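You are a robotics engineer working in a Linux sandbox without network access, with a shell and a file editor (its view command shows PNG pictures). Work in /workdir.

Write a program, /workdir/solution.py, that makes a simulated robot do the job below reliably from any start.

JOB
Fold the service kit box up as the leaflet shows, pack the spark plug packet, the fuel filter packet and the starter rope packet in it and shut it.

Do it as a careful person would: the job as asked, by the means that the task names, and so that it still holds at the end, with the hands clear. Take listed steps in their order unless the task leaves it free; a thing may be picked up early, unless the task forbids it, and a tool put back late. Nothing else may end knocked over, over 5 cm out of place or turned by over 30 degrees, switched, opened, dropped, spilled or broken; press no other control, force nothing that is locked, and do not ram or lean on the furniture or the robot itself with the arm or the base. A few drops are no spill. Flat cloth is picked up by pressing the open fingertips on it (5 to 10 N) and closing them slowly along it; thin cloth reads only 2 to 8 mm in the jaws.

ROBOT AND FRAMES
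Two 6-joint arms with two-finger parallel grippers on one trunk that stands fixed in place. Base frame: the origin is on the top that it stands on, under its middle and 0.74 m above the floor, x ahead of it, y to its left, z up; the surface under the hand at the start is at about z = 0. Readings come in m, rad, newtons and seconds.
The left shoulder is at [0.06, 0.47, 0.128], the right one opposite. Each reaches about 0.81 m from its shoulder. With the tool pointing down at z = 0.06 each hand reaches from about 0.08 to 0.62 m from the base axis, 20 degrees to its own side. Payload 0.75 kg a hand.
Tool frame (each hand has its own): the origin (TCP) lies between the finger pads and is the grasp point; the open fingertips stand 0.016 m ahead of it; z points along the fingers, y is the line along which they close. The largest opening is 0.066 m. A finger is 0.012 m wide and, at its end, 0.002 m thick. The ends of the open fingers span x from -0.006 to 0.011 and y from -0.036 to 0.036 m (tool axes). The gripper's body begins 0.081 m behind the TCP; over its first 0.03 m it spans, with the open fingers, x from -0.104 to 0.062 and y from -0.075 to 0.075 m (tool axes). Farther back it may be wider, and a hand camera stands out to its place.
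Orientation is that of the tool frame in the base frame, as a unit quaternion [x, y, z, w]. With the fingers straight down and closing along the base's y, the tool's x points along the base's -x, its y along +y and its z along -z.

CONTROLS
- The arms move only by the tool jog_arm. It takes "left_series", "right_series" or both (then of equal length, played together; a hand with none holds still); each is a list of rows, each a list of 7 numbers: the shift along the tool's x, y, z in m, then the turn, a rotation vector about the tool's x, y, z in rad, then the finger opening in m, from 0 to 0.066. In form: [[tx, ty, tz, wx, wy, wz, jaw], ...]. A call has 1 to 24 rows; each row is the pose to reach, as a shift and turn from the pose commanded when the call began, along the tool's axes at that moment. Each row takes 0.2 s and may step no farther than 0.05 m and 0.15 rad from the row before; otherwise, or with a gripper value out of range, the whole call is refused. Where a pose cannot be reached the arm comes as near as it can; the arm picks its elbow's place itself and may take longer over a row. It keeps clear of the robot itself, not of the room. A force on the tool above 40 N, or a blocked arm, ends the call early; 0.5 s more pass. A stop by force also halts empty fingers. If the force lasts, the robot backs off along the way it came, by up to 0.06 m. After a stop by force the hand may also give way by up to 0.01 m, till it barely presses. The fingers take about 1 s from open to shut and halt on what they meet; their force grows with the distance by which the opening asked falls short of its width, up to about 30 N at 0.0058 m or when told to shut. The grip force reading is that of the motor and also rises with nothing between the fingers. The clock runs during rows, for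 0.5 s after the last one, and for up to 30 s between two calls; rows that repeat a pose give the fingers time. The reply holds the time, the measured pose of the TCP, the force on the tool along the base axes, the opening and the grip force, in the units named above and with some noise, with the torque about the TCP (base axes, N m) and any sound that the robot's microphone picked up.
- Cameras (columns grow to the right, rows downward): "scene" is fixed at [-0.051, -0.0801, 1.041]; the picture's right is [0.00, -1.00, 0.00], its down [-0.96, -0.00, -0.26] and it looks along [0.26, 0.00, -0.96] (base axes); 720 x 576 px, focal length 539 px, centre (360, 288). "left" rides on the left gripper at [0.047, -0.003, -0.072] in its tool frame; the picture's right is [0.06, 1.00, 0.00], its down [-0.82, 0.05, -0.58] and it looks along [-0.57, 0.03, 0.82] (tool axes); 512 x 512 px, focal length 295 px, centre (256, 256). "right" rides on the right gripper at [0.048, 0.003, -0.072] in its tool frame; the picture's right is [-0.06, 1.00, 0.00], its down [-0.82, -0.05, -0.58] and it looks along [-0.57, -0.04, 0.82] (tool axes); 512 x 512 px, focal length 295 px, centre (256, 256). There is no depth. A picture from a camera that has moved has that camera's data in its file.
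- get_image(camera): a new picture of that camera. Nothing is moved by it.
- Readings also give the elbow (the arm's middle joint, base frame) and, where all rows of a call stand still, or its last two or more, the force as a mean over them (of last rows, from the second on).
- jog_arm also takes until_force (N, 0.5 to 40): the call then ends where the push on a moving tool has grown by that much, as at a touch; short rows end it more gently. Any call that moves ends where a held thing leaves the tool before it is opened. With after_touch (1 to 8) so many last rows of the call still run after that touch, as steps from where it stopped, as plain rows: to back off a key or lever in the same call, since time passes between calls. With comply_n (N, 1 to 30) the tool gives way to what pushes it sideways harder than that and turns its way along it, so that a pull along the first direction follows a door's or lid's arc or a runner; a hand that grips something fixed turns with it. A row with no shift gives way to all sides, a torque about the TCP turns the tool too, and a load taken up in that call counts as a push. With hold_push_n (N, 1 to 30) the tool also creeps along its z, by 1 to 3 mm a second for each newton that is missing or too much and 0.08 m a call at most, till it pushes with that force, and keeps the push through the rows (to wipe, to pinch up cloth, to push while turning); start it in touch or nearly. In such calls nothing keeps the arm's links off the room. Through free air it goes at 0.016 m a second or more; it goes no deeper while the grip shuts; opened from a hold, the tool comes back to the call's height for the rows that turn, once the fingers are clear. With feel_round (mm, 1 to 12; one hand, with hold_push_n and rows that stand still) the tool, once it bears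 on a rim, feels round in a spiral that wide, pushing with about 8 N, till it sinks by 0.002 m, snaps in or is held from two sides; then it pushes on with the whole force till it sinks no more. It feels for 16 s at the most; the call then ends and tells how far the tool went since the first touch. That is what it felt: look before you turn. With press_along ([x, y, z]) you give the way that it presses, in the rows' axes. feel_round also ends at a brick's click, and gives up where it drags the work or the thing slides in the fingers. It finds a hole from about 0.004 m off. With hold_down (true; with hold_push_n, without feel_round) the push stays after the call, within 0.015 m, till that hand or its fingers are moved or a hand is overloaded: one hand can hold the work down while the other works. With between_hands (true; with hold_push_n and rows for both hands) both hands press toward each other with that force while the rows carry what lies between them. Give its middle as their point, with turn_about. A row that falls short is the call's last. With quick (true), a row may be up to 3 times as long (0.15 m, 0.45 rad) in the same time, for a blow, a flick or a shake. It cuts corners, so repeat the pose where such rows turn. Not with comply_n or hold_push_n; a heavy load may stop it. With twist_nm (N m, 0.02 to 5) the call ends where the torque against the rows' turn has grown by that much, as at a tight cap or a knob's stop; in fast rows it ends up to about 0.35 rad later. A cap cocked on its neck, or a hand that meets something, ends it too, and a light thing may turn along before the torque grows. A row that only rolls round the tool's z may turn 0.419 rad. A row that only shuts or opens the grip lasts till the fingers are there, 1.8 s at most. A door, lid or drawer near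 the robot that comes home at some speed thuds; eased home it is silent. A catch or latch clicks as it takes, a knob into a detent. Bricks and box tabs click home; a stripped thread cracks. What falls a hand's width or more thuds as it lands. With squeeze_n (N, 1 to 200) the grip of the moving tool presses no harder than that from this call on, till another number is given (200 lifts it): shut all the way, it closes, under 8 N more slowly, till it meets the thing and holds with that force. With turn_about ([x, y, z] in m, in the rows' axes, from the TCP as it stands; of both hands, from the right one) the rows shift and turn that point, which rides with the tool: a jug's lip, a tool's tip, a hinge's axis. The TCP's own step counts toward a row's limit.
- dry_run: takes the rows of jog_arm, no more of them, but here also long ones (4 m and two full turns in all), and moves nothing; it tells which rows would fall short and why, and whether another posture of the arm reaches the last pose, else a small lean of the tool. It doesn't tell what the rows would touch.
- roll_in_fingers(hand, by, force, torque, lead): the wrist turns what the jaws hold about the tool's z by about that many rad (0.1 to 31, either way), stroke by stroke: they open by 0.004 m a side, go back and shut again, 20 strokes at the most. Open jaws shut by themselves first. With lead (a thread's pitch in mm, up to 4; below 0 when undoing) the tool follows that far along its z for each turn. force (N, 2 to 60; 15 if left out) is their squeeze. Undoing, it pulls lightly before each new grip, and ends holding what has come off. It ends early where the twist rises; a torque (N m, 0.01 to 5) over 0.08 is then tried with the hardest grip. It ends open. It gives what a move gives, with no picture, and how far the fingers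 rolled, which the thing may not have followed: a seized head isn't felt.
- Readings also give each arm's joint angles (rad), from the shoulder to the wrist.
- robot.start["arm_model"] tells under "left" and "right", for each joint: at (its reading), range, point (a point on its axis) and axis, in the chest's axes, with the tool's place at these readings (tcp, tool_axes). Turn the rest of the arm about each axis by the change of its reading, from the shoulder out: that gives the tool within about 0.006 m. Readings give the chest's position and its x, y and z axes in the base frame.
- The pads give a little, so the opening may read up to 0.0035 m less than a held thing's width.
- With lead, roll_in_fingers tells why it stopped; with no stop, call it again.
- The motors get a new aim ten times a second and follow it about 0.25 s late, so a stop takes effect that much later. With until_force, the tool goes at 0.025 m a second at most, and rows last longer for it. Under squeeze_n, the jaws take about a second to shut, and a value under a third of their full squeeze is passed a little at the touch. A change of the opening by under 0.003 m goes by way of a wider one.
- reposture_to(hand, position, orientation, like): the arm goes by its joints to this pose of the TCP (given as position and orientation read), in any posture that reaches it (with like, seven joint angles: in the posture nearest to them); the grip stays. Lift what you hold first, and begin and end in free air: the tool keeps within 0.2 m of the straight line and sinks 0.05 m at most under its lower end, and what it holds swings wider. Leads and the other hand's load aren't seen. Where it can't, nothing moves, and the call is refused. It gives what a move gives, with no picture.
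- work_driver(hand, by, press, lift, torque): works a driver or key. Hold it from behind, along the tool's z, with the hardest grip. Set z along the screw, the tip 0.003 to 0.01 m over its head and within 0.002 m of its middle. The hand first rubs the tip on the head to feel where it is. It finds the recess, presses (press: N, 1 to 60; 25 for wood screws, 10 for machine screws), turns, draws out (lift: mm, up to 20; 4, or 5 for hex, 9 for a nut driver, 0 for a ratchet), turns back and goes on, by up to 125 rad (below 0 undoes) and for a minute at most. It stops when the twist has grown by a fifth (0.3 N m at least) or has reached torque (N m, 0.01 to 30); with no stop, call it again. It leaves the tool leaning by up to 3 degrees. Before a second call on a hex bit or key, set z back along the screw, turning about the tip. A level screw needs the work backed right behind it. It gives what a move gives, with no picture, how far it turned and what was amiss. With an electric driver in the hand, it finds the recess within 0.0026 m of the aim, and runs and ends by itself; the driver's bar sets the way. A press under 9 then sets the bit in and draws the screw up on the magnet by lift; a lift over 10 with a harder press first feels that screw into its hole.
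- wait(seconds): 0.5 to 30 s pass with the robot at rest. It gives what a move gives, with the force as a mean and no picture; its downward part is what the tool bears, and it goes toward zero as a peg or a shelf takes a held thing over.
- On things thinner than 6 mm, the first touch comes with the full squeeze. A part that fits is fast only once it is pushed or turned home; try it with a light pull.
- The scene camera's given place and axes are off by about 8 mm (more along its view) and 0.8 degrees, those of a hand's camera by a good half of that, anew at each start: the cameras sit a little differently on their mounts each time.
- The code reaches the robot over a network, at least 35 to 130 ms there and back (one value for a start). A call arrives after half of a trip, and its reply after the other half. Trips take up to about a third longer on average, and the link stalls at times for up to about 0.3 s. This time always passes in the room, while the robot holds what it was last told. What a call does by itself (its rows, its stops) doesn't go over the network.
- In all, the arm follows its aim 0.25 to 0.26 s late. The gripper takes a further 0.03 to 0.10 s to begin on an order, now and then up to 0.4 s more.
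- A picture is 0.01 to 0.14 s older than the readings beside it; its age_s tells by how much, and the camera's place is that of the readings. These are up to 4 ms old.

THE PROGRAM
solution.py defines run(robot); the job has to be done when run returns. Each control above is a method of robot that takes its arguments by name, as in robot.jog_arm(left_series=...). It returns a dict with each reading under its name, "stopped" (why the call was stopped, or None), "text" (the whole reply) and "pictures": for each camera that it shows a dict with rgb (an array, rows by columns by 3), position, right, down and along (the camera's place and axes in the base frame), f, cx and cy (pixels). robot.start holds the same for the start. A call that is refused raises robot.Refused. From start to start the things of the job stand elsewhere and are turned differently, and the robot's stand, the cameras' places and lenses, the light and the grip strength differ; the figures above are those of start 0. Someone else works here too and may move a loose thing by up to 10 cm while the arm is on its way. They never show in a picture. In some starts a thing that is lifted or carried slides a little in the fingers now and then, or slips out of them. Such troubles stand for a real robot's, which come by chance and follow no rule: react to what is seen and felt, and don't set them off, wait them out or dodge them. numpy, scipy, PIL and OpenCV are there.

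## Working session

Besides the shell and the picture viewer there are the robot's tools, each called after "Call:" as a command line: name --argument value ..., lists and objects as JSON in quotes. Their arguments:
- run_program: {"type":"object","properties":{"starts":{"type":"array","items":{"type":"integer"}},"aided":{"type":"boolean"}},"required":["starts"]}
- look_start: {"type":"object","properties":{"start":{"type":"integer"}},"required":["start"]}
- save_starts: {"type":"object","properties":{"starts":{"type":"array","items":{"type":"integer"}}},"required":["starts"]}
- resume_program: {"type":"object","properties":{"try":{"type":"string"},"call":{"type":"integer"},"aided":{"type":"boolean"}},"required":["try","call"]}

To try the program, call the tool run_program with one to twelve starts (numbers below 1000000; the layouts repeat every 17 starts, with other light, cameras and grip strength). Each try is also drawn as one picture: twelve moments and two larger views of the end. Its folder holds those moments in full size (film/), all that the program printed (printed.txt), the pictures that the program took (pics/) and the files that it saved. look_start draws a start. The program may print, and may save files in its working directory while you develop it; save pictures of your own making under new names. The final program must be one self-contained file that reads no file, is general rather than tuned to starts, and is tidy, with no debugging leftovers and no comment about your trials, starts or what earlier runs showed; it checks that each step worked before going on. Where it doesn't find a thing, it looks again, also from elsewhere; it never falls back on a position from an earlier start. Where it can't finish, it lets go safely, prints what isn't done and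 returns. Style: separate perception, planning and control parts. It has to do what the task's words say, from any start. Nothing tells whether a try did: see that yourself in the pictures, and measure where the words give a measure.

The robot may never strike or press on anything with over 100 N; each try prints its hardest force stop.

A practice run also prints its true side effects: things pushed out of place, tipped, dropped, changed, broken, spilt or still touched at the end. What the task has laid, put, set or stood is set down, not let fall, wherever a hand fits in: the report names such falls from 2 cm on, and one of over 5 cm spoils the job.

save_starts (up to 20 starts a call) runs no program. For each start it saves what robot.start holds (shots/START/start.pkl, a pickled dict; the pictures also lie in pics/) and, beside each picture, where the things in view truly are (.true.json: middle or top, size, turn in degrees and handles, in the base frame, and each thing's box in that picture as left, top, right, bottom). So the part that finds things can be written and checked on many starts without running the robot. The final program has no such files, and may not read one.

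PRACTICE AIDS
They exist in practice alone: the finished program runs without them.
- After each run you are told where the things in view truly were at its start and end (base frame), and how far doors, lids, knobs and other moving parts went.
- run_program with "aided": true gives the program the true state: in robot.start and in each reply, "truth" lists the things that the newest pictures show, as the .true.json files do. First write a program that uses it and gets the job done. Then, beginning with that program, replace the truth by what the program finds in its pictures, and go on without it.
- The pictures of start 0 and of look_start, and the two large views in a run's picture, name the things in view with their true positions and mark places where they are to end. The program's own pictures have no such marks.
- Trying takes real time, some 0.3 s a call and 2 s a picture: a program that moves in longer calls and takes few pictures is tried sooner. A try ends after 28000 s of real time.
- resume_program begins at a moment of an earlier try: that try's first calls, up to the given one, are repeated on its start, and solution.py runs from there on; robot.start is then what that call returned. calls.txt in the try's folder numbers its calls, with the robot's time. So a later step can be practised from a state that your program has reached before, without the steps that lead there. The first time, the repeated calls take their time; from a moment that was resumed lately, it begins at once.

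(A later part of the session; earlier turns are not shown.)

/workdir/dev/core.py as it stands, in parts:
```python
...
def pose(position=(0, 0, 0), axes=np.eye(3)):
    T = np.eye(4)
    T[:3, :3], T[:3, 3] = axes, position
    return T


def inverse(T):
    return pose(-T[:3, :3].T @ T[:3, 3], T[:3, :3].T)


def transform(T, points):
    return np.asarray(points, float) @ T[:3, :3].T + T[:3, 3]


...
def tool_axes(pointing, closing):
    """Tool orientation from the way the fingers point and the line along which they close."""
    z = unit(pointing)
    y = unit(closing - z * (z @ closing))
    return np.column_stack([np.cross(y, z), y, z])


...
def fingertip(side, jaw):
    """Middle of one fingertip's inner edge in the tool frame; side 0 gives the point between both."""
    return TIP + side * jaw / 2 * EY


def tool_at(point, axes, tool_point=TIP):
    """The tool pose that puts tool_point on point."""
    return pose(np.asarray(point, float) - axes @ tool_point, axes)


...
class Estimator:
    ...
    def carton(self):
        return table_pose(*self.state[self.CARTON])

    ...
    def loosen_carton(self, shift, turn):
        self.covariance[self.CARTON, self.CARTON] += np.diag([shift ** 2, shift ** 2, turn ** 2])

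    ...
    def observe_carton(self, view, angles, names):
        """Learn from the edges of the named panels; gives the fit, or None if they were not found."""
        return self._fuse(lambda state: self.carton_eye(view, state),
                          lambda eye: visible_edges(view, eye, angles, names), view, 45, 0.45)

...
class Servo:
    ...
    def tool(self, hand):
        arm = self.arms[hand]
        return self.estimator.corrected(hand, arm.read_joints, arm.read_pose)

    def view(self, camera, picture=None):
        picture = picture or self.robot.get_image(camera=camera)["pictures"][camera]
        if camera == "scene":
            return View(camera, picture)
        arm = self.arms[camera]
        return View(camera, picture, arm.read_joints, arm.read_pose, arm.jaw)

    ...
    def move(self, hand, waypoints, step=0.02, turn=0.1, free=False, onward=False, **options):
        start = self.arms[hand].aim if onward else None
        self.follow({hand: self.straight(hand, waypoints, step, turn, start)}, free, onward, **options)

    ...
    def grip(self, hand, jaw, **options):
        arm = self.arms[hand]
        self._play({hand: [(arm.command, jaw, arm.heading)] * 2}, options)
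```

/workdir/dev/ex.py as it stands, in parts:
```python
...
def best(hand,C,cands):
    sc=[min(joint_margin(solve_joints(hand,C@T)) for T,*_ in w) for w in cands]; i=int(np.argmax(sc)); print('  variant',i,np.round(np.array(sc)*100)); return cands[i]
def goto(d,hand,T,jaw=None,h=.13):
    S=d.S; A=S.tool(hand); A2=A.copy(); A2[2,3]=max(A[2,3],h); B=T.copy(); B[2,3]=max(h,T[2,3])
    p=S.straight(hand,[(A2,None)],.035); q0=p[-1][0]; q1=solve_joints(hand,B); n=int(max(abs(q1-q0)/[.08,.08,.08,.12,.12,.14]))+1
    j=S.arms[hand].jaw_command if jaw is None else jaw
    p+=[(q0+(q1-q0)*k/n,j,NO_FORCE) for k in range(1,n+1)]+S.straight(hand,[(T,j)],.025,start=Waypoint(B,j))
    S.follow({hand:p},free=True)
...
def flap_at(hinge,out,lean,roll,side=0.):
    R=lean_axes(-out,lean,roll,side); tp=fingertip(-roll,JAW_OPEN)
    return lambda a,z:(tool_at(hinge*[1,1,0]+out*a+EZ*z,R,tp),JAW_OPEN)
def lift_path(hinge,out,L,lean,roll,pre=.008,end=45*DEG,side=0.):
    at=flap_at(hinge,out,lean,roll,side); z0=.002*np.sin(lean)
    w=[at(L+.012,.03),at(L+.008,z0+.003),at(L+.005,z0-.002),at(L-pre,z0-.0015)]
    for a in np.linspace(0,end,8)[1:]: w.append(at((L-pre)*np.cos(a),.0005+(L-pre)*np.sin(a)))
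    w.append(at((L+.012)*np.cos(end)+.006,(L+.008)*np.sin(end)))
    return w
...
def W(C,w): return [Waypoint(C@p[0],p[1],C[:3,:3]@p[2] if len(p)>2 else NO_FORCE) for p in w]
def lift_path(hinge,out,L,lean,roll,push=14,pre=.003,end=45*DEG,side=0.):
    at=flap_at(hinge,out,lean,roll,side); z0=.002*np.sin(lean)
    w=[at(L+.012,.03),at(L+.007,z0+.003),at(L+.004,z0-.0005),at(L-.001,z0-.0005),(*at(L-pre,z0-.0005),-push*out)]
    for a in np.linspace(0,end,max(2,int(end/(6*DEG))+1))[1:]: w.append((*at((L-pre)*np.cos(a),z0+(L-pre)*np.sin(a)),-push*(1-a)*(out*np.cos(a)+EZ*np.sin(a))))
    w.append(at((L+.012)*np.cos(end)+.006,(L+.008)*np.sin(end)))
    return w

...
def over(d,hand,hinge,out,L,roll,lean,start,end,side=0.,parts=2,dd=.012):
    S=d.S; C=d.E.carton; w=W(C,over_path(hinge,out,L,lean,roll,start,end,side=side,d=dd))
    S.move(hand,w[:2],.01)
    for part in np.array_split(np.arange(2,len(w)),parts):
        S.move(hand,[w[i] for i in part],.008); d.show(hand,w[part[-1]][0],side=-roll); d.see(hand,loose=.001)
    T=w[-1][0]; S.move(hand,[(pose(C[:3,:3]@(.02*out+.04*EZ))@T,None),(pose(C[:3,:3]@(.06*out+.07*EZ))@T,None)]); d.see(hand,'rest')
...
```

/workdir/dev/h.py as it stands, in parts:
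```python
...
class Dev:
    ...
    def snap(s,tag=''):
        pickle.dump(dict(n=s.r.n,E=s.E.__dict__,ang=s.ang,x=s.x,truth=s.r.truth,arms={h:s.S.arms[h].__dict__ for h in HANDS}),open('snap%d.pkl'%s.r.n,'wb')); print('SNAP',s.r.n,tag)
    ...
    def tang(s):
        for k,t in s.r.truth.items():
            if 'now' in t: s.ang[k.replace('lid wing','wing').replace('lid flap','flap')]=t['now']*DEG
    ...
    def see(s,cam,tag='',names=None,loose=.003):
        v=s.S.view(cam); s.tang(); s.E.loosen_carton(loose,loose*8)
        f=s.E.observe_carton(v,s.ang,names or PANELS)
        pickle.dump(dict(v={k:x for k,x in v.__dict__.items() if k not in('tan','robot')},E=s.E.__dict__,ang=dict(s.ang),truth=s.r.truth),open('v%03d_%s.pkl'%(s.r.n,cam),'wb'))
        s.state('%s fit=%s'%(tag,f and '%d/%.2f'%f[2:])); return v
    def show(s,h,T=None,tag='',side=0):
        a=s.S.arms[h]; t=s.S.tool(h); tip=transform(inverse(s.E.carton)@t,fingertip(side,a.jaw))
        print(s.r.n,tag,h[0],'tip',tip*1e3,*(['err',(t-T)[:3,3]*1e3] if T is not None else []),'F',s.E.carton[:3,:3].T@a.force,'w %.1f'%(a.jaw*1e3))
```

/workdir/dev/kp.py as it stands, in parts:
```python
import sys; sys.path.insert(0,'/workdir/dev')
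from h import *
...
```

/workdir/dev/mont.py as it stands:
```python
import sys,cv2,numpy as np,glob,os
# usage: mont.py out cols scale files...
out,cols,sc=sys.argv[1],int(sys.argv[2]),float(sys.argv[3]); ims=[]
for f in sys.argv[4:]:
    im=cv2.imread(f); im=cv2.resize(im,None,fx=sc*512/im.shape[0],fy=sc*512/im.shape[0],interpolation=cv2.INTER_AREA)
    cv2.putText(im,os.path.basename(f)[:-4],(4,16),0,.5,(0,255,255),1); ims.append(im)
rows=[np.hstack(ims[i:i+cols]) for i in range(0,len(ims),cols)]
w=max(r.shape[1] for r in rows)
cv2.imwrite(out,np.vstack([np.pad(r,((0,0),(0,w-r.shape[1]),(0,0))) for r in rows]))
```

Call:
resume_program --try "007_start4" --call 39 --aided true

```text
start 4: the program ran to its end; ended at 110 s after 41 calls; force stops 0; side effects: kit box is still touched; picture: runs/017_start4/film.png
truly, at the start (base frame, m): service kit box middle [0.214, -0.144, 0.002], turned -38.0 degrees; spark plug packet middle [0.087, 0.098, 0.01], turned 172.0 degrees; service kit box inside top [0.215, -0.143, 0.003], turned -38.0 degrees; fuel filter packet middle [0.237, 0.162, 0.01], turned 120.0 degrees; starter rope packet middle [0.677, 0.152, 0.009], turned 20.0 degrees; service kit box right back ear middle [0.36, -0.153, 0.002], turned to 0.0 degrees (shut 90.0, open 0.0); service kit box right side middle [0.308, -0.219, 0.002], turned to 0.0 degrees (shut 90.0, open 0.0); box leaflet middle [0.549, -0.132, 0.133], turned -105.0 degrees; service kit box right lid wing middle [0.404, -0.081, 0.002], turned to 0.0 degrees (shut 90.0, open 0.0); service kit box lid flap middle [0.363, 0.044, 0.002], turned to 0.0 degrees (shut 90.0, open 0.0); service kit box right front ear middle [0.253, -0.287, 0.002], turned to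 -0.0 degrees (shut 90.0, open 0.0); service kit box back wall middle [0.267, -0.077, 0.002], turned to -0.0 degrees (shut 90.0, open 0.0); service kit box left lid wing middle [0.232, 0.055, 0.002], turned to 0.0 degrees (shut 90.0, open 0.0); service kit box lid middle [0.316, -0.015, 0.002], turned to -0.0 degrees (shut 90.0, open 0.0); service kit box front wall middle [0.16, -0.211, 0.002], turned to -0.0 degrees (shut 90.0, open 0.0); service kit box wall top middle [0.144, -0.232, 0.002], turned to -0.0 degrees (shut 90.0, open 0.0)
truly, at the end (base frame, m): service kit box middle [0.211, -0.143, 0.002], turned -39.0 degrees; spark plug packet middle [0.087, 0.098, 0.01], turned 172.0 degrees; service kit box inside top [0.212, -0.142, 0.003], turned -39.0 degrees; starter rope packet middle [0.677, 0.152, 0.009], turned 20.0 degrees; service kit box back wall middle [0.265, -0.077, 0.002], turned to 0.1 degrees (shut 90.0, open 0.0); service kit box left side middle [0.118, -0.068, 0.002], turned to 0.1 degrees (shut 90.0, open 0.0); service kit box left back ear middle [0.171, -0.002, 0.002], turned to 0.1 degrees (shut 90.0, open 0.0); service kit box right side middle [0.305, -0.218, 0.002], turned to 0.9 degrees (shut 90.0, open 0.0); service kit box front wall middle [0.158, -0.209, 0.002], turned to -0.0 degrees (shut 90.0, open 0.0); service kit box lid middle [0.315, -0.014, 0.002], turned to -0.1 degrees (shut 90.0, open 0.0); service kit box right back ear middle [0.358, -0.152, 0.002], turned to 0.1 degrees (shut 90.0, open 0.0); service kit box right front ear middle [0.25, -0.286, 0.002], turned to -0.0 degrees (shut 90.0, open 0.0); service kit box wall top middle [0.141, -0.23, 0.002], turned to -0.0 degrees (shut 90.0, open 0.0); service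 kit box left front ear middle [0.063, -0.136, 0.002], turned to -0.0 degrees (shut 90.0, open 0.0); service kit box left lid wing middle [0.232, 0.056, 0.002], turned to 0.0 degrees (shut 90.0, open 0.0); service kit box inner wall middle [0.124, -0.251, 0.002], turned to -0.0 degrees (shut 90.0, open 0.0)
truly, parts that move: service kit box right back ear turns from 90 (shut) to 0 (open) degrees: 0 at the start, 0 to 0.1 on the way, 0.1 at the end; service kit box right side turns from 90 (shut) to 0 (open) degrees: 0 at the start, 0 to 13.2 on the way, 0.9 at the end; service kit box right lid wing turns from 90 (shut) to 0 (open) degrees: 0 at the start, 0 to 0 on the way, -0 at the end; service kit box lid flap turns from 90 (shut) to 0 (open) degrees: 0 at the start, 0 to 0 on the way, 0 at the end; service kit box right front ear turns from 90 (shut) to 0 (open) degrees: -0 at the start, -0 to -0 on the way, -0 at the end; service kit box back wall turns from 90 (shut) to 0 (open) degrees: -0 at the start, -0 to 0.1 on the way, 0.1 at the end; service kit box left lid wing turns from 90 (shut) to 0 (open) degrees: 0 at the start, 0 to 0 on the way, 0 at the end; service kit box lid turns from 90 (shut) to 0 (open) degrees: -0 at the start, -0.1 to -0 on the way, -0.1 at the end
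40  l tip [-26.6  27.7   6.3] F [ 14.8 -10.4  21.5] w 49.6
42  r tip [149.4  -0.7   0.5] F [ 4.3  5.4 16.7] w 65.6
43  r tip [142.   -1.6   0.6] F [6.9 0.2 7.3] w 38.1
  grip 3.2
44  r tip [135.2   0.1  10.5] F [ 0.1 -1.6 -8. ] w 36.9
45 lifted fit=179/0.94 box [0.213, -0.145, 0.002] -39.0 0 
48 released fit=209/0.97 box [0.213, -0.144, 0.002] -39.0 0 
50  r tip [149.7  -0.6   0.9] F [ 6.3  4.1 16.7] w 65.2
51  r tip [141.1  -3.6   3.2] F [11.1 -0.   3.1] w 27.4
  grip 4.8
52  r tip [139.2  -3.   14. ] F [ 9.9 -6.5 -8.6] w 21.7
53 lifted fit=172/0.87 box [0.212, -0.143, 0.001] -39.0 0 RS=13
56 released fit=233/0.79 box [0.212, -0.143, 0.002] -39.0 0 
58  r tip [149.    0.4   0.6] F [ 3.1  4.8 17.2] w 65.8
59  r tip [142.1  -0.5   0.7] F [11.1  4.5  8.7] w 33.5
  grip 5.3
60  r tip [123.3   0.9  23.9] F [ 0.6 -0.6 -8.1] w 24.5
61 lifted fit=160/0.93 box [0.211, -0.143, 0.002] -39.0 0 
62  r tip [100.4   1.3  42.3] F [-0.  -0.3 -7.7] w 0.2
63 lifted fit=83/0.75 box [0.211, -0.143, 0.002] -39.0 0 
66 released fit=214/1.00 box [0.211, -0.143, 0.002] -39.0 0 
SNAP 66 
68  r tip [128.1   1.6  20.7] err [0.9 1.2 0.5] F [-0.2  0.5 -7.8] w 66.0
69  fit=280/0.79 box [0.211, -0.143, 0.002] -39.0 0 
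70  r tip [107.3   0.6  35.5] err [0.1 0.  0.1] F [ 3.9 12.6 -3.6] w 66.0
71  fit=289/0.83 box [0.211, -0.143, 0.002] -39.0 0 
72  r tip [84.9  0.7 35.8] err [-0.   0.3  0.8] F [ 3.1 12.  -2.9] w 66.0
73  fit=246/0.78 box [0.211, -0.143, 0.002] -39.0 0 
74  r tip [66.3 -0.3 22. ] err [-1.1  0.4 -0. ] F [1.7 3.1 5.2] w 66.0
75  fit=224/0.75 box [0.211, -0.143, 0.002] -39.0 0 
76  r tip [62.4 -1.  13.3] err [-1.4 -0.2 -0.6] F [1.9 2.2 4.5] w 66.0
77  fit=218/0.74 box [0.211, -0.143, 0.002] -39.0 0 
79 rest fit=325/0.82 box [0.211, -0.143, 0.002] -39.0 0 
80  fit=515/0.88 box [0.211, -0.143, 0.002] -39.0 0 
SNAP 80
```

```bash
cd /workdir && cat > solution.py <<'EOF'
import sys; sys.path.insert(0,'/workdir/dev')
from ex import *
def run(robot):
    d=Dev(robot,('007_start4',39)); S,E=d.S,d.E
    hinge=np.array([HALF_WIDTH,0,0]); L=.0474
    t=S.tool('left'); S.move('left',[(pose(-.002*EZ)@t,None,-15*EZ)],.005); d.show('left')
    def rep():
        v=S.view('right'); E.loosen_carton(.001,.008); d.tang(); E.observe_carton(v,d.ang,PANELS); a=S.arms['right']
        tip=transform(inverse(E.carton)@S.tool('right'),fingertip(-1,a.jaw))*1e3; an=d.ang['right side']
        print(d.r.n,'tip',tip[[0,2]],'side %.1f rel z %.1f'%(an/DEG,tip[2]-47.4*np.sin(an)),'F',E.carton[:3,:3].T@a.force,'w',a.jaw)
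    for lean,push in ((8,3),(8,10),(20,10),(30,5),(30,16)):
        print('----',lean,push); lean*=DEG; C=E.carton; at=flap_at(hinge,EX,lean,1); z0=.002*np.sin(lean)
        w=W(C,lift_path(hinge,EX,L,lean,1,push,end=7*DEG,down=4))
        S.move('right',w[:2],.008)
        S.move('right',w[2:5],.004,onward=True); rep()
        for z in (.001,.002,.003,.004,.0055):
            S.move('right',W(C,[(*at(L-.003,z0+z),-push*EX)]),onward=True); rep()
        S.move('right',[w[-1],w[0]],.01);  d.see('right',loose=.001)
EOF
```

```text
(no output)
```

Call:
resume_program --try "007_start4" --call 39 --aided true

```text
start 4: the program ran to its end; ended at 110 s after 76 calls; force stops 0; side effects: kit box is still touched; picture: runs/018_start4/film.png
truly, at the start (base frame, m): service kit box middle [0.214, -0.144, 0.002], turned -38.0 degrees; spark plug packet middle [0.087, 0.098, 0.01], turned 172.0 degrees; service kit box inside top [0.215, -0.143, 0.003], turned -38.0 degrees; fuel filter packet middle [0.237, 0.162, 0.01], turned 120.0 degrees; starter rope packet middle [0.677, 0.152, 0.009], turned 20.0 degrees; service kit box right back ear middle [0.36, -0.153, 0.002], turned to 0.0 degrees (shut 90.0, open 0.0); service kit box right side middle [0.308, -0.219, 0.002], turned to 0.0 degrees (shut 90.0, open 0.0); box leaflet middle [0.549, -0.132, 0.133], turned -105.0 degrees; service kit box right lid wing middle [0.404, -0.081, 0.002], turned to 0.0 degrees (shut 90.0, open 0.0); service kit box lid flap middle [0.363, 0.044, 0.002], turned to 0.0 degrees (shut 90.0, open 0.0); service kit box right front ear middle [0.253, -0.287, 0.002], turned to -0.0 degrees (shut 90.0, open 0.0); service kit box back wall middle [0.267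, -0.077, 0.002], turned to -0.0 degrees (shut 90.0, open 0.0); service kit box left lid wing middle [0.232, 0.055, 0.002], turned to 0.0 degrees (shut 90.0, open 0.0); service kit box lid middle [0.316, -0.015, 0.002], turned to -0.0 degrees (shut 90.0, open 0.0); service kit box front wall middle [0.16, -0.211, 0.002], turned to -0.0 degrees (shut 90.0, open 0.0); service kit box wall top middle [0.144, -0.232, 0.002], turned to -0.0 degrees (shut 90.0, open 0.0)
truly, at the end (base frame, m): service kit box middle [0.208, -0.142, 0.002], turned -39.0 degrees; spark plug packet middle [0.087, 0.098, 0.01], turned 172.0 degrees; service kit box inside top [0.209, -0.141, 0.003], turned -39.0 degrees; fuel filter packet middle [0.237, 0.162, 0.01], turned 120.0 degrees; starter rope packet middle [0.677, 0.152, 0.009], turned 20.0 degrees; service kit box right side middle [0.301, -0.218, 0.002], turned to 0.3 degrees (shut 90.0, open 0.0); service kit box back wall middle [0.262, -0.076, 0.002], turned to 0.1 degrees (shut 90.0, open 0.0); service kit box left side middle [0.115, -0.066, 0.002], turned to 0.1 degrees (shut 90.0, open 0.0); service kit box right back ear middle [0.354, -0.153, 0.002], turned to 0.1 degrees (shut 90.0, open 0.0); service kit box left back ear middle [0.169, 0.0, 0.002], turned to 0.1 degrees (shut 90.0, open 0.0); service kit box right front ear middle [0.245, -0.286, 0.002], turned to -0.0 degrees (shut 90.0, open 0.0); service kit box front wall middle [0.154, -0.208, 0.002], turned to -0.0 degrees (shut 90.0, open 0.0); service kit box lid middle [0.313, -0.014, 0.002], turned to -0.1 degrees (shut 90.0, open 0.0); service kit box wall top middle [0.137, -0.229, 0.002], turned to -0.0 degrees (shut 90.0, open 0.0); service kit box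 left front ear middle [0.06, -0.133, 0.002], turned to -0.0 degrees (shut 90.0, open 0.0); service kit box left lid wing middle [0.23, 0.057, 0.002], turned to 0.0 degrees (shut 90.0, open 0.0)
truly, parts that move: service kit box right back ear turns from 90 (shut) to 0 (open) degrees: 0 at the start, 0 to 0.1 on the way, 0.1 at the end; service kit box right side turns from 90 (shut) to 0 (open) degrees: 0 at the start, 0 to 9.1 on the way, 0.3 at the end; service kit box right lid wing turns from 90 (shut) to 0 (open) degrees: 0 at the start, 0 to 0 on the way, -0 at the end; service kit box lid flap turns from 90 (shut) to 0 (open) degrees: 0 at the start, 0 to 0 on the way, 0 at the end; service kit box right front ear turns from 90 (shut) to 0 (open) degrees: -0 at the start, -0 to -0 on the way, -0 at the end; service kit box back wall turns from 90 (shut) to 0 (open) degrees: -0 at the start, -0 to 0.1 on the way, 0.1 at the end; service kit box left lid wing turns from 90 (shut) to 0 (open) degrees: 0 at the start, 0 to 0 on the way, 0 at the end; service kit box lid turns from 90 (shut) to 0 (open) degrees: -0 at the start, -0.1 to -0 on the way, -0.1 at the end
40  l tip [-26.7  27.8   6.3] F [ 16.3 -11.4  22.9] w 49.6
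---- 8 3
43 tip [143.1   0.6] side 0.0 rel z 0.6 F [7.7 9.3 2.2] w 0.066
45 tip [142.7   2.2] side 2.1 rel z 0.5 F [ 6.6 -4.6 -7.6] w 0.066
47 tip [142.7   2.7] side 2.5 rel z 0.7 F [ 5.7 -4.6 -7.9] w 0.066
49 tip [143.2   2.9] side 3.0 rel z 0.5 F [ 5.1 -4.1 -8.5] w 0.066
51 tip [143.2   3.4] side 3.8 rel z 0.3 F [ 5.2 -2.  -9.2] w 0.066
53 tip [142.8   4.9] side 5.6 rel z 0.3 F [ 5.3 -2.2 -9.2] w 0.066
55  fit=205/1.00 box [0.213, -0.145, 0.002] -38.0 0 
---- 8 10
58 tip [142.7   0.6] side 0.6 rel z 0.1 F [15.8 12.3 -0.3] w 0.066
60 tip [142.7   1.7] side 2.1 rel z -0.0 F [12.2 -1.5 -8.4] w 0.066
62 tip [142.7   2.5] side 2.9 rel z 0.1 F [11.5 -4.2 -7.9] w 0.066
64 tip [142.7   3.4] side 3.9 rel z 0.2 F [12.  -1.1 -8.2] w 0.066
66 tip [142.8   4.1] side 4.8 rel z 0.1 F [12.5 -3.8 -9.6] w 0.066
68 tip [142.9   5.9] side 7.0 rel z 0.1 F [ 11.1   0.2 -10.3] w 0.066
70  fit=208/1.00 box [0.212, -0.144, 0.002] -39.0 0 
---- 20 10
73 tip [142.7   1. ] side 0.3 rel z 0.8 F [16.  13.6 -0.5] w 0.066
75 tip [142.7   3.5] side 3.4 rel z 0.7 F [11.3 -2.4 -8.5] w 0.0661
77 tip [142.8   3.8] side 3.7 rel z 0.8 F [12.2 -0.6 -6.7] w 0.066
79 tip [142.8   4.5] side 4.5 rel z 0.8 F [12.8  1.9 -7.6] w 0.066
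81 tip [142.7   5.2] side 5.4 rel z 0.8 F [13.1  0.2 -7.3] w 0.066
83 tip [142.5   6.9] side 7.4 rel z 0.8 F [12.5 -0.5 -8.3] w 0.066
85  fit=221/0.82 box [0.211, -0.143, 0.002] -39.0 0 
---- 30 5
88 tip [143.    1.5] side 0.4 rel z 1.1 F [12.9 11.   0.5] w 0.066
90 tip [142.8   3.4] side 2.8 rel z 1.1 F [ 6.9 -2.2 -8.1] w 0.066
92 tip [143.1   4.1] side 2.4 rel z 2.1 F [ 5.8 -1.3 -7.7] w 0.066
94 tip [142.6   5.2] side 2.1 rel z 3.4 F [ 6.1 -3.6 -7.3] w 0.066
96 tip [142.6   5.5] side 2.6 rel z 3.3 F [ 8.6 -1.  -7.1] w 0.066
98 tip [142.1   7.8] side 5.5 rel z 3.2 F [ 8.6  0.  -7.5] w 0.066
100  fit=300/0.82 box [0.211, -0.143, 0.002] -39.0 0 
---- 30 16
103 tip [142.7   1.5] side 0.6 rel z 1.0 F [23.5 12.  -3.2] w 0.0661
105 tip [142.5   4.1] side 4.0 rel z 0.8 F [19.4 -4.1 -7.3] w 0.0661
107 tip [142.7   5.3] side 5.3 rel z 0.9 F [18.5 -4.6 -8.3] w 0.0661
109 tip [142.5   6.5] side 6.8 rel z 0.9 F [18.8 -3.8 -7.2] w 0.0661
111 tip [142.4   6.9] side 7.2 rel z 1.0 F [18.2 -4.  -7.3] w 0.0661
113 tip [142.2   8.5] side 9.1 rel z 1.0 F [18.9 -3.2 -6.8] w 0.0661
115  fit=300/0.82 box [0.208, -0.142, 0.002] -39.0 0
```

```bash
cd /workdir && cat >> dev/ex.py <<'EOF'
def lift_path(hinge,out,L,lean,roll,push=14,pre=.003,end=45*DEG,side=0.,down=3):
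    at=flap_at(hinge,out,lean,roll,side); z0=.002*np.sin(lean)
    w=[at(L+.012,.03),at(L+.007,z0+.003),(*at(L+.004,z0-.0005),-down*EZ),(*at(L-.001,z0-.0005),-down*(EZ+out)),(*at(L-pre,z0-.0005),-push*out-down*EZ)]
    for a in np.r_[np.array([0,1,2,3.5,5,7])*DEG,np.arange(9*DEG,end,2.3*DEG)]: w.append((*at((L-pre)*np.cos(a),z0+(L-pre)*np.sin(a)),-push*(out*np.cos(a)+EZ*np.sin(a))))
    w.append(at((L+.012)*np.cos(end)+.006,(L+.008)*np.sin(end)))
    return w
def lift(d,hand,hinge,out,L,roll,lean=10*DEG,end=45*DEG,push=13,side=0.,look=True):
    S=d.S
    for k in range(3):
        w=W(d.E.carton,lift_path(hinge,out,L,lean,roll,push,end=end,down=4,side=side))
        if k==0 and look:
            goto(d,hand,w[0].pose,JAW_OPEN); d.see(hand,'prelift'); w=W(d.E.carton,lift_path(hinge,out,L,lean,roll,push,end=end,down=4,side=side))
        S.move(hand,w[:2],.008)
        S.move(hand,w[2:5],.004,onward=True); d.show(hand,side=-roll)
        S.move(hand,w[5:-1],.004,onward=True); d.show(hand,side=-roll)
        tip=transform(inverse(d.E.carton)@S.tool(hand),fingertip(-roll,JAW_OPEN))-hinge
        d.see(hand,'lifted',loose=.002)
        if np.hypot(tip@out,tip[2])>L-.008:
            S.move(hand,[w[-1]],.01); d.see(hand,'released',loose=.002); return
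        print('SLIP'); S.move(hand,[w[-1],w[0]],.01); d.see(hand)
EOF
cat > solution.py <<'EOF'
import sys; sys.path.insert(0,'/workdir/dev')
from ex import *
def run(robot):
    d=Dev(robot,('007_start4',39)); S,E=d.S,d.E
    hinge=np.array([HALF_WIDTH,0,0]); L=.0474
    t=S.tool('left'); S.move('left',[(pose(-.002*EZ)@t,None,-15*EZ)],.005); d.show('left')
    lift(d,'right',hinge,EX,L,1,look=False); d.snap()
    over(d,'right',hinge,EX,L,1,32*DEG,15*DEG,162*DEG,parts=5); d.see('scene'); d.snap()
EOF
```

```text
(no output)
```

Call:
resume_program --try "007_start4" --call 39 --aided true

```text
start 4: the program ran to its end; ended at 80 s after 21 calls; force stops 0; side effects: kit box is still touched; picture: runs/019_start4/film.png
truly, at the start (base frame, m): service kit box middle [0.214, -0.144, 0.002], turned -38.0 degrees; spark plug packet middle [0.087, 0.098, 0.01], turned 172.0 degrees; service kit box inside top [0.215, -0.143, 0.003], turned -38.0 degrees; fuel filter packet middle [0.237, 0.162, 0.01], turned 120.0 degrees; starter rope packet middle [0.677, 0.152, 0.009], turned 20.0 degrees; service kit box right back ear middle [0.36, -0.153, 0.002], turned to 0.0 degrees (shut 90.0, open 0.0); service kit box right side middle [0.308, -0.219, 0.002], turned to 0.0 degrees (shut 90.0, open 0.0); box leaflet middle [0.549, -0.132, 0.133], turned -105.0 degrees; service kit box right lid wing middle [0.404, -0.081, 0.002], turned to 0.0 degrees (shut 90.0, open 0.0); service kit box lid flap middle [0.363, 0.044, 0.002], turned to 0.0 degrees (shut 90.0, open 0.0); service kit box right front ear middle [0.253, -0.287, 0.002], turned to -0.0 degrees (shut 90.0, open 0.0); service kit box back wall middle [0.267, -0.077, 0.002],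 turned to -0.0 degrees (shut 90.0, open 0.0); service kit box left lid wing middle [0.232, 0.055, 0.002], turned to 0.0 degrees (shut 90.0, open 0.0); service kit box lid middle [0.316, -0.015, 0.002], turned to -0.0 degrees (shut 90.0, open 0.0); service kit box front wall middle [0.16, -0.211, 0.002], turned to -0.0 degrees (shut 90.0, open 0.0); service kit box wall top middle [0.144, -0.232, 0.002], turned to -0.0 degrees (shut 90.0, open 0.0)
truly, at the end (base frame, m): service kit box middle [0.21, -0.143, 0.002], turned -39.0 degrees; spark plug packet middle [0.087, 0.098, 0.01], turned 172.0 degrees; service kit box inside top [0.211, -0.142, 0.003], turned -39.0 degrees; starter rope packet middle [0.677, 0.152, 0.009], turned 20.0 degrees; service kit box back wall middle [0.264, -0.077, 0.002], turned to 0.2 degrees (shut 90.0, open 0.0); service kit box right side middle [0.29, -0.208, 0.025], turned to 76.5 degrees (shut 90.0, open 0.0); service kit box left side middle [0.117, -0.068, 0.002], turned to 0.1 degrees (shut 90.0, open 0.0); service kit box left back ear middle [0.171, -0.002, 0.002], turned to 0.1 degrees (shut 90.0, open 0.0); service kit box front wall middle [0.157, -0.21, 0.002], turned to -0.0 degrees (shut 90.0, open 0.0); service kit box right back ear middle [0.346, -0.145, 0.023], turned to -10.2 degrees (shut 90.0, open 0.0); service kit box right front ear middle [0.238, -0.278, 0.023], turned to -10.0 degrees (shut 90.0, open 0.0); service kit box lid middle [0.315, -0.015, 0.002], turned to -0.0 degrees (shut 90.0, open 0.0); service kit box wall top middle [0.14, -0.23, 0.002], turned to -0.0 degrees (shut 90.0, open 0.0); service kit box left front ear middle [0.062, -0.135, 0.002], turned to -0.0 degrees (shut 90.0, open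 0.0); service kit box left lid wing middle [0.231, 0.056, 0.002], turned to 0.0 degrees (shut 90.0, open 0.0); service kit box inner wall middle [0.123, -0.251, 0.002], turned to -0.0 degrees (shut 90.0, open 0.0)
truly, parts that move: service kit box right back ear turns from 90 (shut) to 0 (open) degrees: 0 at the start, -26 to 0.1 on the way, -10.2 at the end; service kit box right side turns from 90 (shut) to 0 (open) degrees: 0 at the start, 0 to 146.5 on the way, 76.5 at the end; service kit box right lid wing turns from 90 (shut) to 0 (open) degrees: 0 at the start, 0 to 0 on the way, -0 at the end; service kit box lid flap turns from 90 (shut) to 0 (open) degrees: 0 at the start, 0 to 0 on the way, 0 at the end; service kit box right front ear turns from 90 (shut) to 0 (open) degrees: -0 at the start, -26 to -0 on the way, -10 at the end; service kit box back wall turns from 90 (shut) to 0 (open) degrees: -0 at the start, -0 to 0.2 on the way, 0.2 at the end; service kit box left lid wing turns from 90 (shut) to 0 (open) degrees: 0 at the start, 0 to 0 on the way, 0 at the end; service kit box lid turns from 90 (shut) to 0 (open) degrees: -0 at the start, -0 to -0 on the way, -0 at the end
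40  l tip [-26.6  27.7   6.3] F [ 14.8 -10.4  21.5] w 49.6
42  r tip [141.5  -0.8   0.8] F [17.2 12.4 -0.1] w 66.0
43  r tip [130.3  -2.7  29.2] F [11.7 -2.6 -3.3] w 66.0
44 lifted fit=193/0.89 box [0.21, -0.144, 0.001] -39.0 0 RS=38
46 released fit=215/0.99 box [0.21, -0.143, 0.001] -39.0 0 RS=13
SNAP 46 
48  r tip [131.    0.9  19.8] err [ 2.8 -1.  -0.4] F [  2.6   0.5 -10.2] w 66.0
49  fit=272/0.77 box [0.21, -0.143, 0.002] -39.0 0 RS=35
50  r tip [112.7   0.7  34.3] err [ 4.4 -3.2 -1.2] F [ 9.2 11.4 -3.6] w 66.0
51  fit=242/0.71 box [0.21, -0.143, 0.002] -39.0 0 RS=66
52  r tip [87.7  0.6 36.4] err [ 2.6 -1.5  1.1] F [ 6.9 11.1 -1.3] w 66.0
53  fit=265/0.70 box [0.21, -0.143, 0.002] -39.0 0 RS=105
54  r tip [71.5  1.2 25.7] err [ 3.6 -1.9  3.6] F [ 6.6  0.2 13.2] w 65.9
55  fit=245/0.72 box [0.21, -0.143, 0.001] -39.0 0 RBE=-6 RS=138 RFE=-6
56  r tip [68.3  1.4 22.1] err [ 5.  -2.6  8. ] F [ 9.3 -2.8 21.8] w 65.2
57  fit=220/0.71 box [0.21, -0.143, 0.001] -39.0 0 RBE=-26 RS=146 RFE=-26
59 rest fit=241/0.76 box [0.21, -0.143, 0.002] -39.0 0 RBE=-10 RS=76 RFE=-10
60  fit=532/0.89 box [0.21, -0.143, 0.002] -39.0 0 RBE=-10 RS=76 RFE=-10
SNAP 60
```

```bash
cd /workdir
cat >> dev/ex.py <<'EOF'
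def ear_path(s,f,side_angle,roll,h=.017,rho=.036,shut=.011):
    # s: +1 right, f:-1 front,+1 back
    u=np.array([s*np.cos(side_angle),0,np.sin(side_angle)]); n=np.array([-s*np.sin(side_angle),0,np.cos(side_angle)]); o=f*EY
    H=np.array([s*HALF_WIDTH,f*EAR_HINGE,CARD/2]); R=tool_axes(-u,roll*n)
    def at(a,b,hh,jaw): return (tool_at(H+a*o+b*n+hh*u,R,fingertip(roll,jaw)),jaw)   # inner finger's face
    w=[at(rho,-.026,.075,JAW_OPEN),at(rho,-.026,h,JAW_OPEN)]
    for e in np.arange(0,151,15)*DEG:
        c,sn=np.cos(e),np.sin(e); back=.012*max(c,0); wide=.011*sn   # finger body offsets
        a,b=rho*c+sn*.0015+wide*(1 if e<2 else .8),rho*sn-c*.0015-back
        w.append(at(a,b,h,JAW_OPEN if e<1.8 else min(JAW_OPEN,b+.002+.03*(2.7-e))))
    w.append(at(-rho+.003,shut-.0015,h,shut))
    w+= [at(-rho+.003,.02,h,.03),at(-rho+.003,.022,.075,.033)]
    return w
EOF
cat > solution.py <<'EOF'
import sys; sys.path.insert(0,'/workdir/dev')
from ex import *
def run(robot):
    d=Dev(robot,('019_start4',60)); S,E=d.S,d.E
    for f in(-1,1):
        w=best('right',E.carton,[ear_path(1,f,76*DEG,r) for r in(1,-1)]); w=W(E.carton,w)
        goto(d,'right',w[0].pose,JAW_OPEN); d.see('right')
        for part in (w[1:3],w[3:6],w[6:9],w[9:11],w[11:13],w[13:14],w[14:15],w[15:]):
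            S.move('right',part,.008); d.show('right',part[-1][0]); d.see('right',loose=.001)
        d.see('scene'); d.snap()
EOF
```

```text
(no output)
```

Call:
resume_program --try "019_start4" --call 60 --aided true

```text
start 4: the program ran to its end; ended at 121 s after 38 calls; force stops 0; side effects: kit box is still touched; picture: runs/020_start4/film.png
truly, at the start (base frame, m): service kit box middle [0.214, -0.144, 0.002], turned -38.0 degrees; spark plug packet middle [0.087, 0.098, 0.01], turned 172.0 degrees; service kit box inside top [0.215, -0.143, 0.003], turned -38.0 degrees; fuel filter packet middle [0.237, 0.162, 0.01], turned 120.0 degrees; starter rope packet middle [0.677, 0.152, 0.009], turned 20.0 degrees; service kit box right back ear middle [0.36, -0.153, 0.002], turned to 0.0 degrees (shut 90.0, open 0.0); service kit box right side middle [0.308, -0.219, 0.002], turned to 0.0 degrees (shut 90.0, open 0.0); box leaflet middle [0.549, -0.132, 0.133], turned -105.0 degrees; service kit box right lid wing middle [0.404, -0.081, 0.002], turned to 0.0 degrees (shut 90.0, open 0.0); service kit box lid flap middle [0.363, 0.044, 0.002], turned to 0.0 degrees (shut 90.0, open 0.0); service kit box right front ear middle [0.253, -0.287, 0.002], turned to -0.0 degrees (shut 90.0, open 0.0); service kit box back wall middle [0.267, -0.077, 0.002], turned to -0.0 degrees (shut 90.0, open 0.0); service kit box left lid wing middle [0.232, 0.055, 0.002], turned to 0.0 degrees (shut 90.0, open 0.0); service kit box lid middle [0.316, -0.015, 0.002], turned to -0.0 degrees (shut 90.0, open 0.0); service kit box front wall middle [0.16, -0.211, 0.002], turned to -0.0 degrees (shut 90.0, open 0.0); service kit box wall top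 middle [0.144, -0.232, 0.002], turned to -0.0 degrees (shut 90.0, open 0.0)
truly, at the end (base frame, m): service kit box middle [0.188, -0.147, 0.001], turned -47.0 degrees; spark plug packet middle [0.087, 0.098, 0.01], turned 172.0 degrees; service kit box inside top [0.189, -0.146, 0.003], turned -47.0 degrees; fuel filter packet middle [0.237, 0.162, 0.01], turned 120.0 degrees; starter rope packet middle [0.677, 0.152, 0.009], turned 20.0 degrees; service kit box back wall middle [0.25, -0.089, 0.001], turned to 0.1 degrees (shut 90.0, open 0.0); service kit box right back ear middle [0.318, -0.163, 0.025], turned to 2.0 degrees (shut 90.0, open 0.0); service kit box right side middle [0.257, -0.222, 0.025], turned to 76.9 degrees (shut 90.0, open 0.0); service kit box left side middle [0.106, -0.058, 0.002], turned to 0.2 degrees (shut 90.0, open 0.0); service kit box left back ear middle [0.169, -0.001, 0.002], turned to 1.2 degrees (shut 90.0, open 0.0); service kit box front wall middle [0.125, -0.205, 0.002], turned to 0.8 degrees (shut 90.0, open 0.0); service kit box right lid wing middle [0.385, -0.113, 0.002], turned to 0.2 degrees (shut 90.0, open 0.0); service kit box lid middle [0.309, -0.035, 0.002], turned to 0.0 degrees (shut 90.0, open 0.0); service kit box wall top middle [0.105, -0.223, 0.002], turned to 0.7 degrees (shut 90.0, open 0.0); service kit box left front ear middle [0.042, -0.118, 0.002], turned to 0.6 degrees (shut 90.0, open 0.0); service kit box left lid wing middle [0.237, 0.047, 0.002], turned to 0.2 degrees (shut 90.0, open 0.0)
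truly, parts that move: service kit box right back ear turns from 90 (shut) to 0 (open) degrees: 0 at the start, -26 to 16.6 on the way, 2 at the end; service kit box right side turns from 90 (shut) to 0 (open) degrees: 0 at the start, 0 to 146.5 on the way, 76.9 at the end; service kit box right lid wing turns from 90 (shut) to 0 (open) degrees: 0 at the start, 0 to 0.2 on the way, 0.2 at the end; service kit box lid flap turns from 90 (shut) to 0 (open) degrees: 0 at the start, 0 to 0 on the way, 0 at the end; service kit box right front ear turns from 90 (shut) to 0 (open) degrees: -0 at the start, -26 to 12.8 on the way, -1.6 at the end; service kit box back wall turns from 90 (shut) to 0 (open) degrees: -0 at the start, -2 to 2.6 on the way, 0.1 at the end; service kit box left lid wing turns from 90 (shut) to 0 (open) degrees: 0 at the start, 0 to 0.2 on the way, 0.2 at the end; service kit box lid turns from 90 (shut) to 0 (open) degrees: -0 at the start, -0.2 to 1.5 on the way, 0 at the end
 -39.0 0 RBE=-10 RS=102 RFE=12
67  r tip [112.4 -79.7  17. ] err [  3.1 -15.7  -1.7] F [ 16.4 -32.6  15.1] w 63.6
68  fit=None box [0.21, -0.143, 0.004] -39.0 2 RBE=-10 RS=128 RFE=13 BW=3 FW=-8 WT=2 IW=4 LBE=2
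69  r tip [ 99.9 -49.6  18.9] err [ 1.2 -3.5 -0.5] F [  3.  -12.7   3.7] w 51.6
70  fit=207/0.72 box [0.21, -0.142, 0.001] -39.0 0 RBE=-10 RS=138 RFE=-6 LBE=1
71  r tip [ 96.8 -33.   20.1] err [ 1.2 -0.7  0.3] F [  1.3 -11.6   0.7] w 23.1
72  fit=139/0.74 box [0.21, -0.142, 0.001] -39.0 0 RBE=-10 RS=126 RFE=-2 LBE=1
73  r tip [ 99.5 -26.6  19.3] err [ 0.7 -0.7  0.3] F [ -1.7 -10.8   1.7] w 10.3
74  fit=120/0.68 box [0.21, -0.142, 0.001] -39.0 0 RBE=-10 RS=107 RFE=-2 LBE=1
75  r tip [100.9 -26.8  19. ] err [ 2.4 -2.1 -0.2] F [ 1.7 -6.2  2.8] w 29.2
76  fit=136/0.74 box [0.21, -0.142, 0.001] -39.0 0 RBE=-10 RS=123 RFE=-2 LBE=1
77  r tip [112.3 -27.   77. ] err [ 0.4 -0.9  1.5] F [-1.5 -2.5 -7.6] w 32.8
78  fit=162/0.80 box [0.21, -0.142, 0.001] -39.0 0 RBE=-10 RS=77 RFE=-2 LBE=1
79  fit=507/0.88 box [0.21, -0.142, 0.001] -39.0 0 RBE=-10 RS=77 RFE=-2 LBE=1
SNAP 79 
  variant 0 [63.  9.]
81  fit=82/0.68 box [0.21, -0.142, 0.001] -39.0 0 RBE=-10 RS=77 ~RFE=-2 LBE=1
82  r tip [146.1  97.3   9. ] err [1.6 0.8 2.3] F [ 4.7 15.2 -0.4] w 66.2
83  fit=78/0.69 box [0.21, -0.142, 0.001] -39.0 0 RBE=-2 RS=79 ~RFE=-2 LBE=1
84  r tip [122.3  95.1  13.5] err [ 5.1 -2.1 -0.3] F [ 7.8 18.1 -3.3] w 65.2
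85  fit=103/0.77 box [0.21, -0.142, 0.002] -39.0 0 RBE=16 RS=97 RFE=-2 LBE=1
86  r tip [114.4  76.6  19.4] err [16.3 -6.9  0.8] F [13.9 25.  -5.3] w 64.0
87  fit=None box [0.199, -0.145, 0.002] -41.0 1 RBE=16 RS=103 RFE=-2 BW=-2 lid=2 LBE=1
88  r tip [107.6  57.2  25.4] err [14.4 -2.8  6.2] F [12.4 24.4 -1.5] w 50.3
89  fit=None box [0.193, -0.145, 0.002] -43.0 1 RBE=17 RS=102 RFE=-2 BW=-2 lid=1 LBE=1
90  r tip [100.1  42.1  27.6] err [10.9  2.4  8. ] F [ 7.5 23.7  1.6] w 22.9
91  fit=None box [0.19, -0.146, 0.002] -45.0 0 RBE=17 RS=97 RFE=-2 LBE=1
92  r tip [98.6 35.4 29.1] err [ 7.5  5.5 10.2] F [ 3.8 23.5  4.3] w 10.6
93  fit=None box [0.188, -0.147, 0.002] -47.0 0 RBE=6 RS=92 RFE=-2 LBE=1
94  r tip [101.1  28.9  22.3] err [ 6.2 -1.3  3.2] F [5.3 2.5 7.9] w 29.1
95  fit=None box [0.187, -0.147, 0.002] -47.0 0 RBE=7 RS=105 RFE=-2 LBE=1
96  r tip [111.6  26.6  76. ] err [ 2.5 -1.   0.4] F [-0.7 -0.6 -7.7] w 33.1
97  fit=None box [0.188, -0.147, 0.001] -47.0 0 RBE=2 RS=77 RFE=-2 LBE=1
98  fit=468/0.82 box [0.188, -0.147, 0.001] -47.0 0 RBE=2 RS=77 ~RFE=-2 LBE=1
SNAP 98
```

```bash
cd /workdir && head -12 runs/020_start4/printed.txt; python3 dev/mont.py v/a.png 4 .7 runs/020_start4/c0{62,64,66,68,70,72,74,78}*.png
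```

```text
  variant 0 [61. 15.]
62  fit=156/0.59 box [0.21, -0.143, 0.002] -39.0 0 RBE=-10 RS=76 RFE=-10
63  r tip [148.4 -93.6   8.6] err [ 1.2 -0.8  1.9] F [ 7.2  8.5 -0.9] w 66.0
64  fit=116/0.52 box [0.21, -0.143, 0.002] -39.0 0 RBE=-10 RS=77 RFE=-3
65  r tip [122.  -91.2  12.4] err [ 2.4 -2.1 -1.4] F [ 5.1 -5.6 -9.7] w 65.1
66  fit=180/0.70 box [0.21, -0.143, 0.002] -39.0 0 RBE=-10 RS=102 RFE=12
67  r tip [112.4 -79.7  17. ] err [  3.1 -15.7  -1.7] F [ 16.4 -32.6  15.1] w 63.6
68  fit=None box [0.21, -0.143, 0.004] -39.0 2 RBE=-10 RS=128 RFE=13 BW=3 FW=-8 WT=2 IW=4 LBE=2
69  r tip [ 99.9 -49.6  18.9] err [ 1.2 -3.5 -0.5] F [  3.  -12.7   3.7] w 51.6
70  fit=207/0.72 box [0.21, -0.142, 0.001] -39.0 0 RBE=-10 RS=138 RFE=-6 LBE=1
71  r tip [ 96.8 -33.   20.1] err [ 1.2 -0.7  0.3] F [  1.3 -11.6   0.7] w 23.1
72  fit=139/0.74 box [0.21, -0.142, 0.001] -39.0 0 RBE=-10 RS=126 RFE=-2 LBE=1
```

View /workdir/v/a.png

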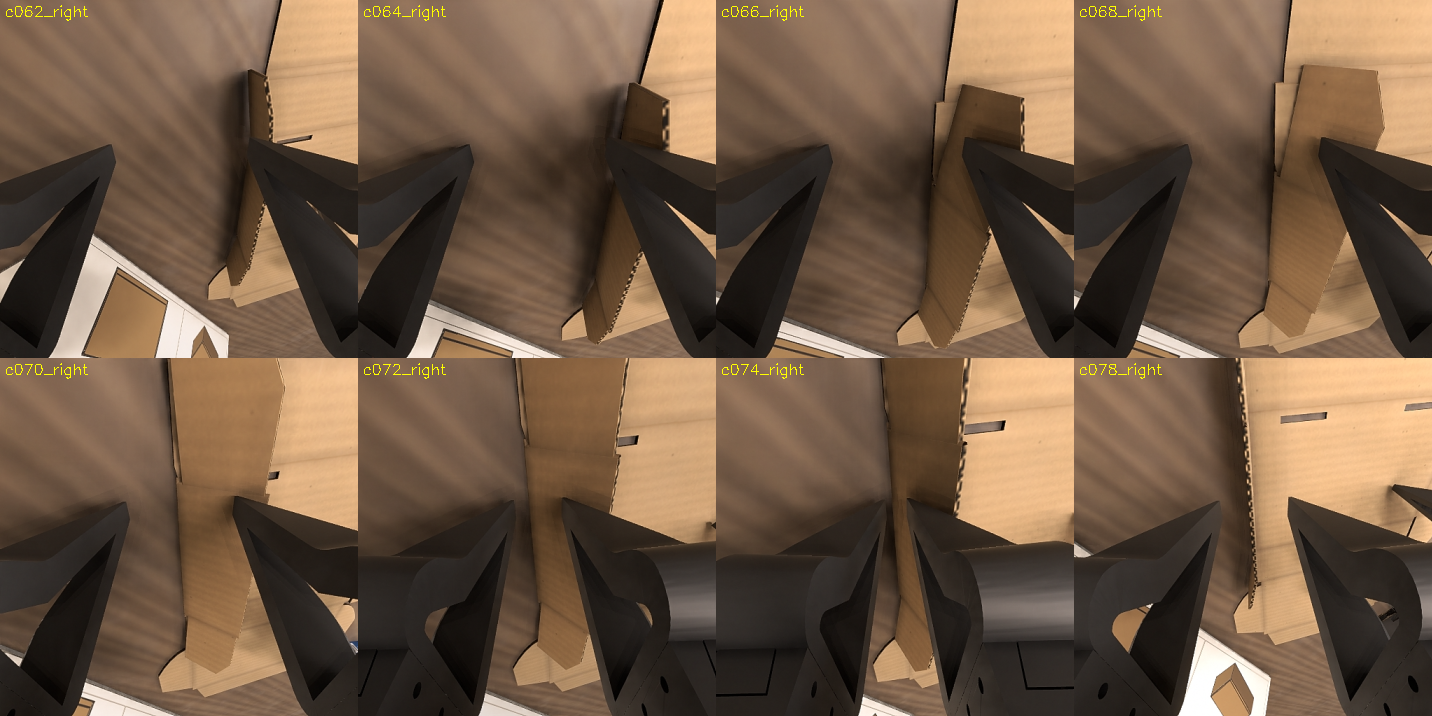

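```bash
cd /workdir
cat >> dev/ex.py <<'EOF'
def ear_path(s,f,side_angle,e0,roll,h=.027,rho=.045,end=162*DEG,hold_angle=82*DEG):
    def at(sa,e,hh,jaw):
        u=np.array([s*np.cos(sa),0,np.sin(sa)]); n=np.array([-s*np.sin(sa),0,np.cos(sa)]); o=f*EY
        H=np.array([s*HALF_WIDTH,f*EAR_HINGE,CARD/2]); dr=o*np.cos(e)+n*np.sin(e); nn=-o*np.sin(e)+n*np.cos(e)
        return (tool_at(H+rho*dr+hh*u,tool_axes(-u,roll*nn),TIP),jaw)
    w=[at(side_angle,e0,.075,JAW_OPEN),at(side_angle,e0,h,.03),at(side_angle,e0,h,0.)]
    w+=[at(side_angle+(hold_angle-side_angle)*min(1,k/4),e,h,0.) for k,e in enumerate(np.linspace(e0,end,13)) if k]
    w+=[at(side_angle,e,h,0.) for e in np.linspace(end,95*DEG,5)[1:]]+[at(side_angle,90*DEG,h,.025),at(side_angle,90*DEG,.075,.025)]
    return w
EOF
cat > solution.py <<'EOF'
import sys; sys.path.insert(0,'/workdir/dev')
from ex import *
def run(robot):
    d=Dev(robot,('019_start4',60)); S,E=d.S,d.E
    for f in(-1,1):
        w=best('right',E.carton,[ear_path(1,f,76*DEG,-10*DEG,r) for r in(1,-1)]); w=W(E.carton,w)
        goto(d,'right',w[0].pose,JAW_OPEN); d.see('right')
        S.move('right',w[1:2],.01); S.grip('right',0.,squeeze_n=12); d.show('right'); d.see('right',loose=.001)
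        for part in (w[3:6],w[6:10],w[10:13],w[13:15],w[15:19],w[19:]):
            S.move('right',part,.01,.14); d.show('right',part[-1][0]); d.see('right',loose=.001)
        d.see('scene'); d.snap()
EOF
```

```text
(no output)
```

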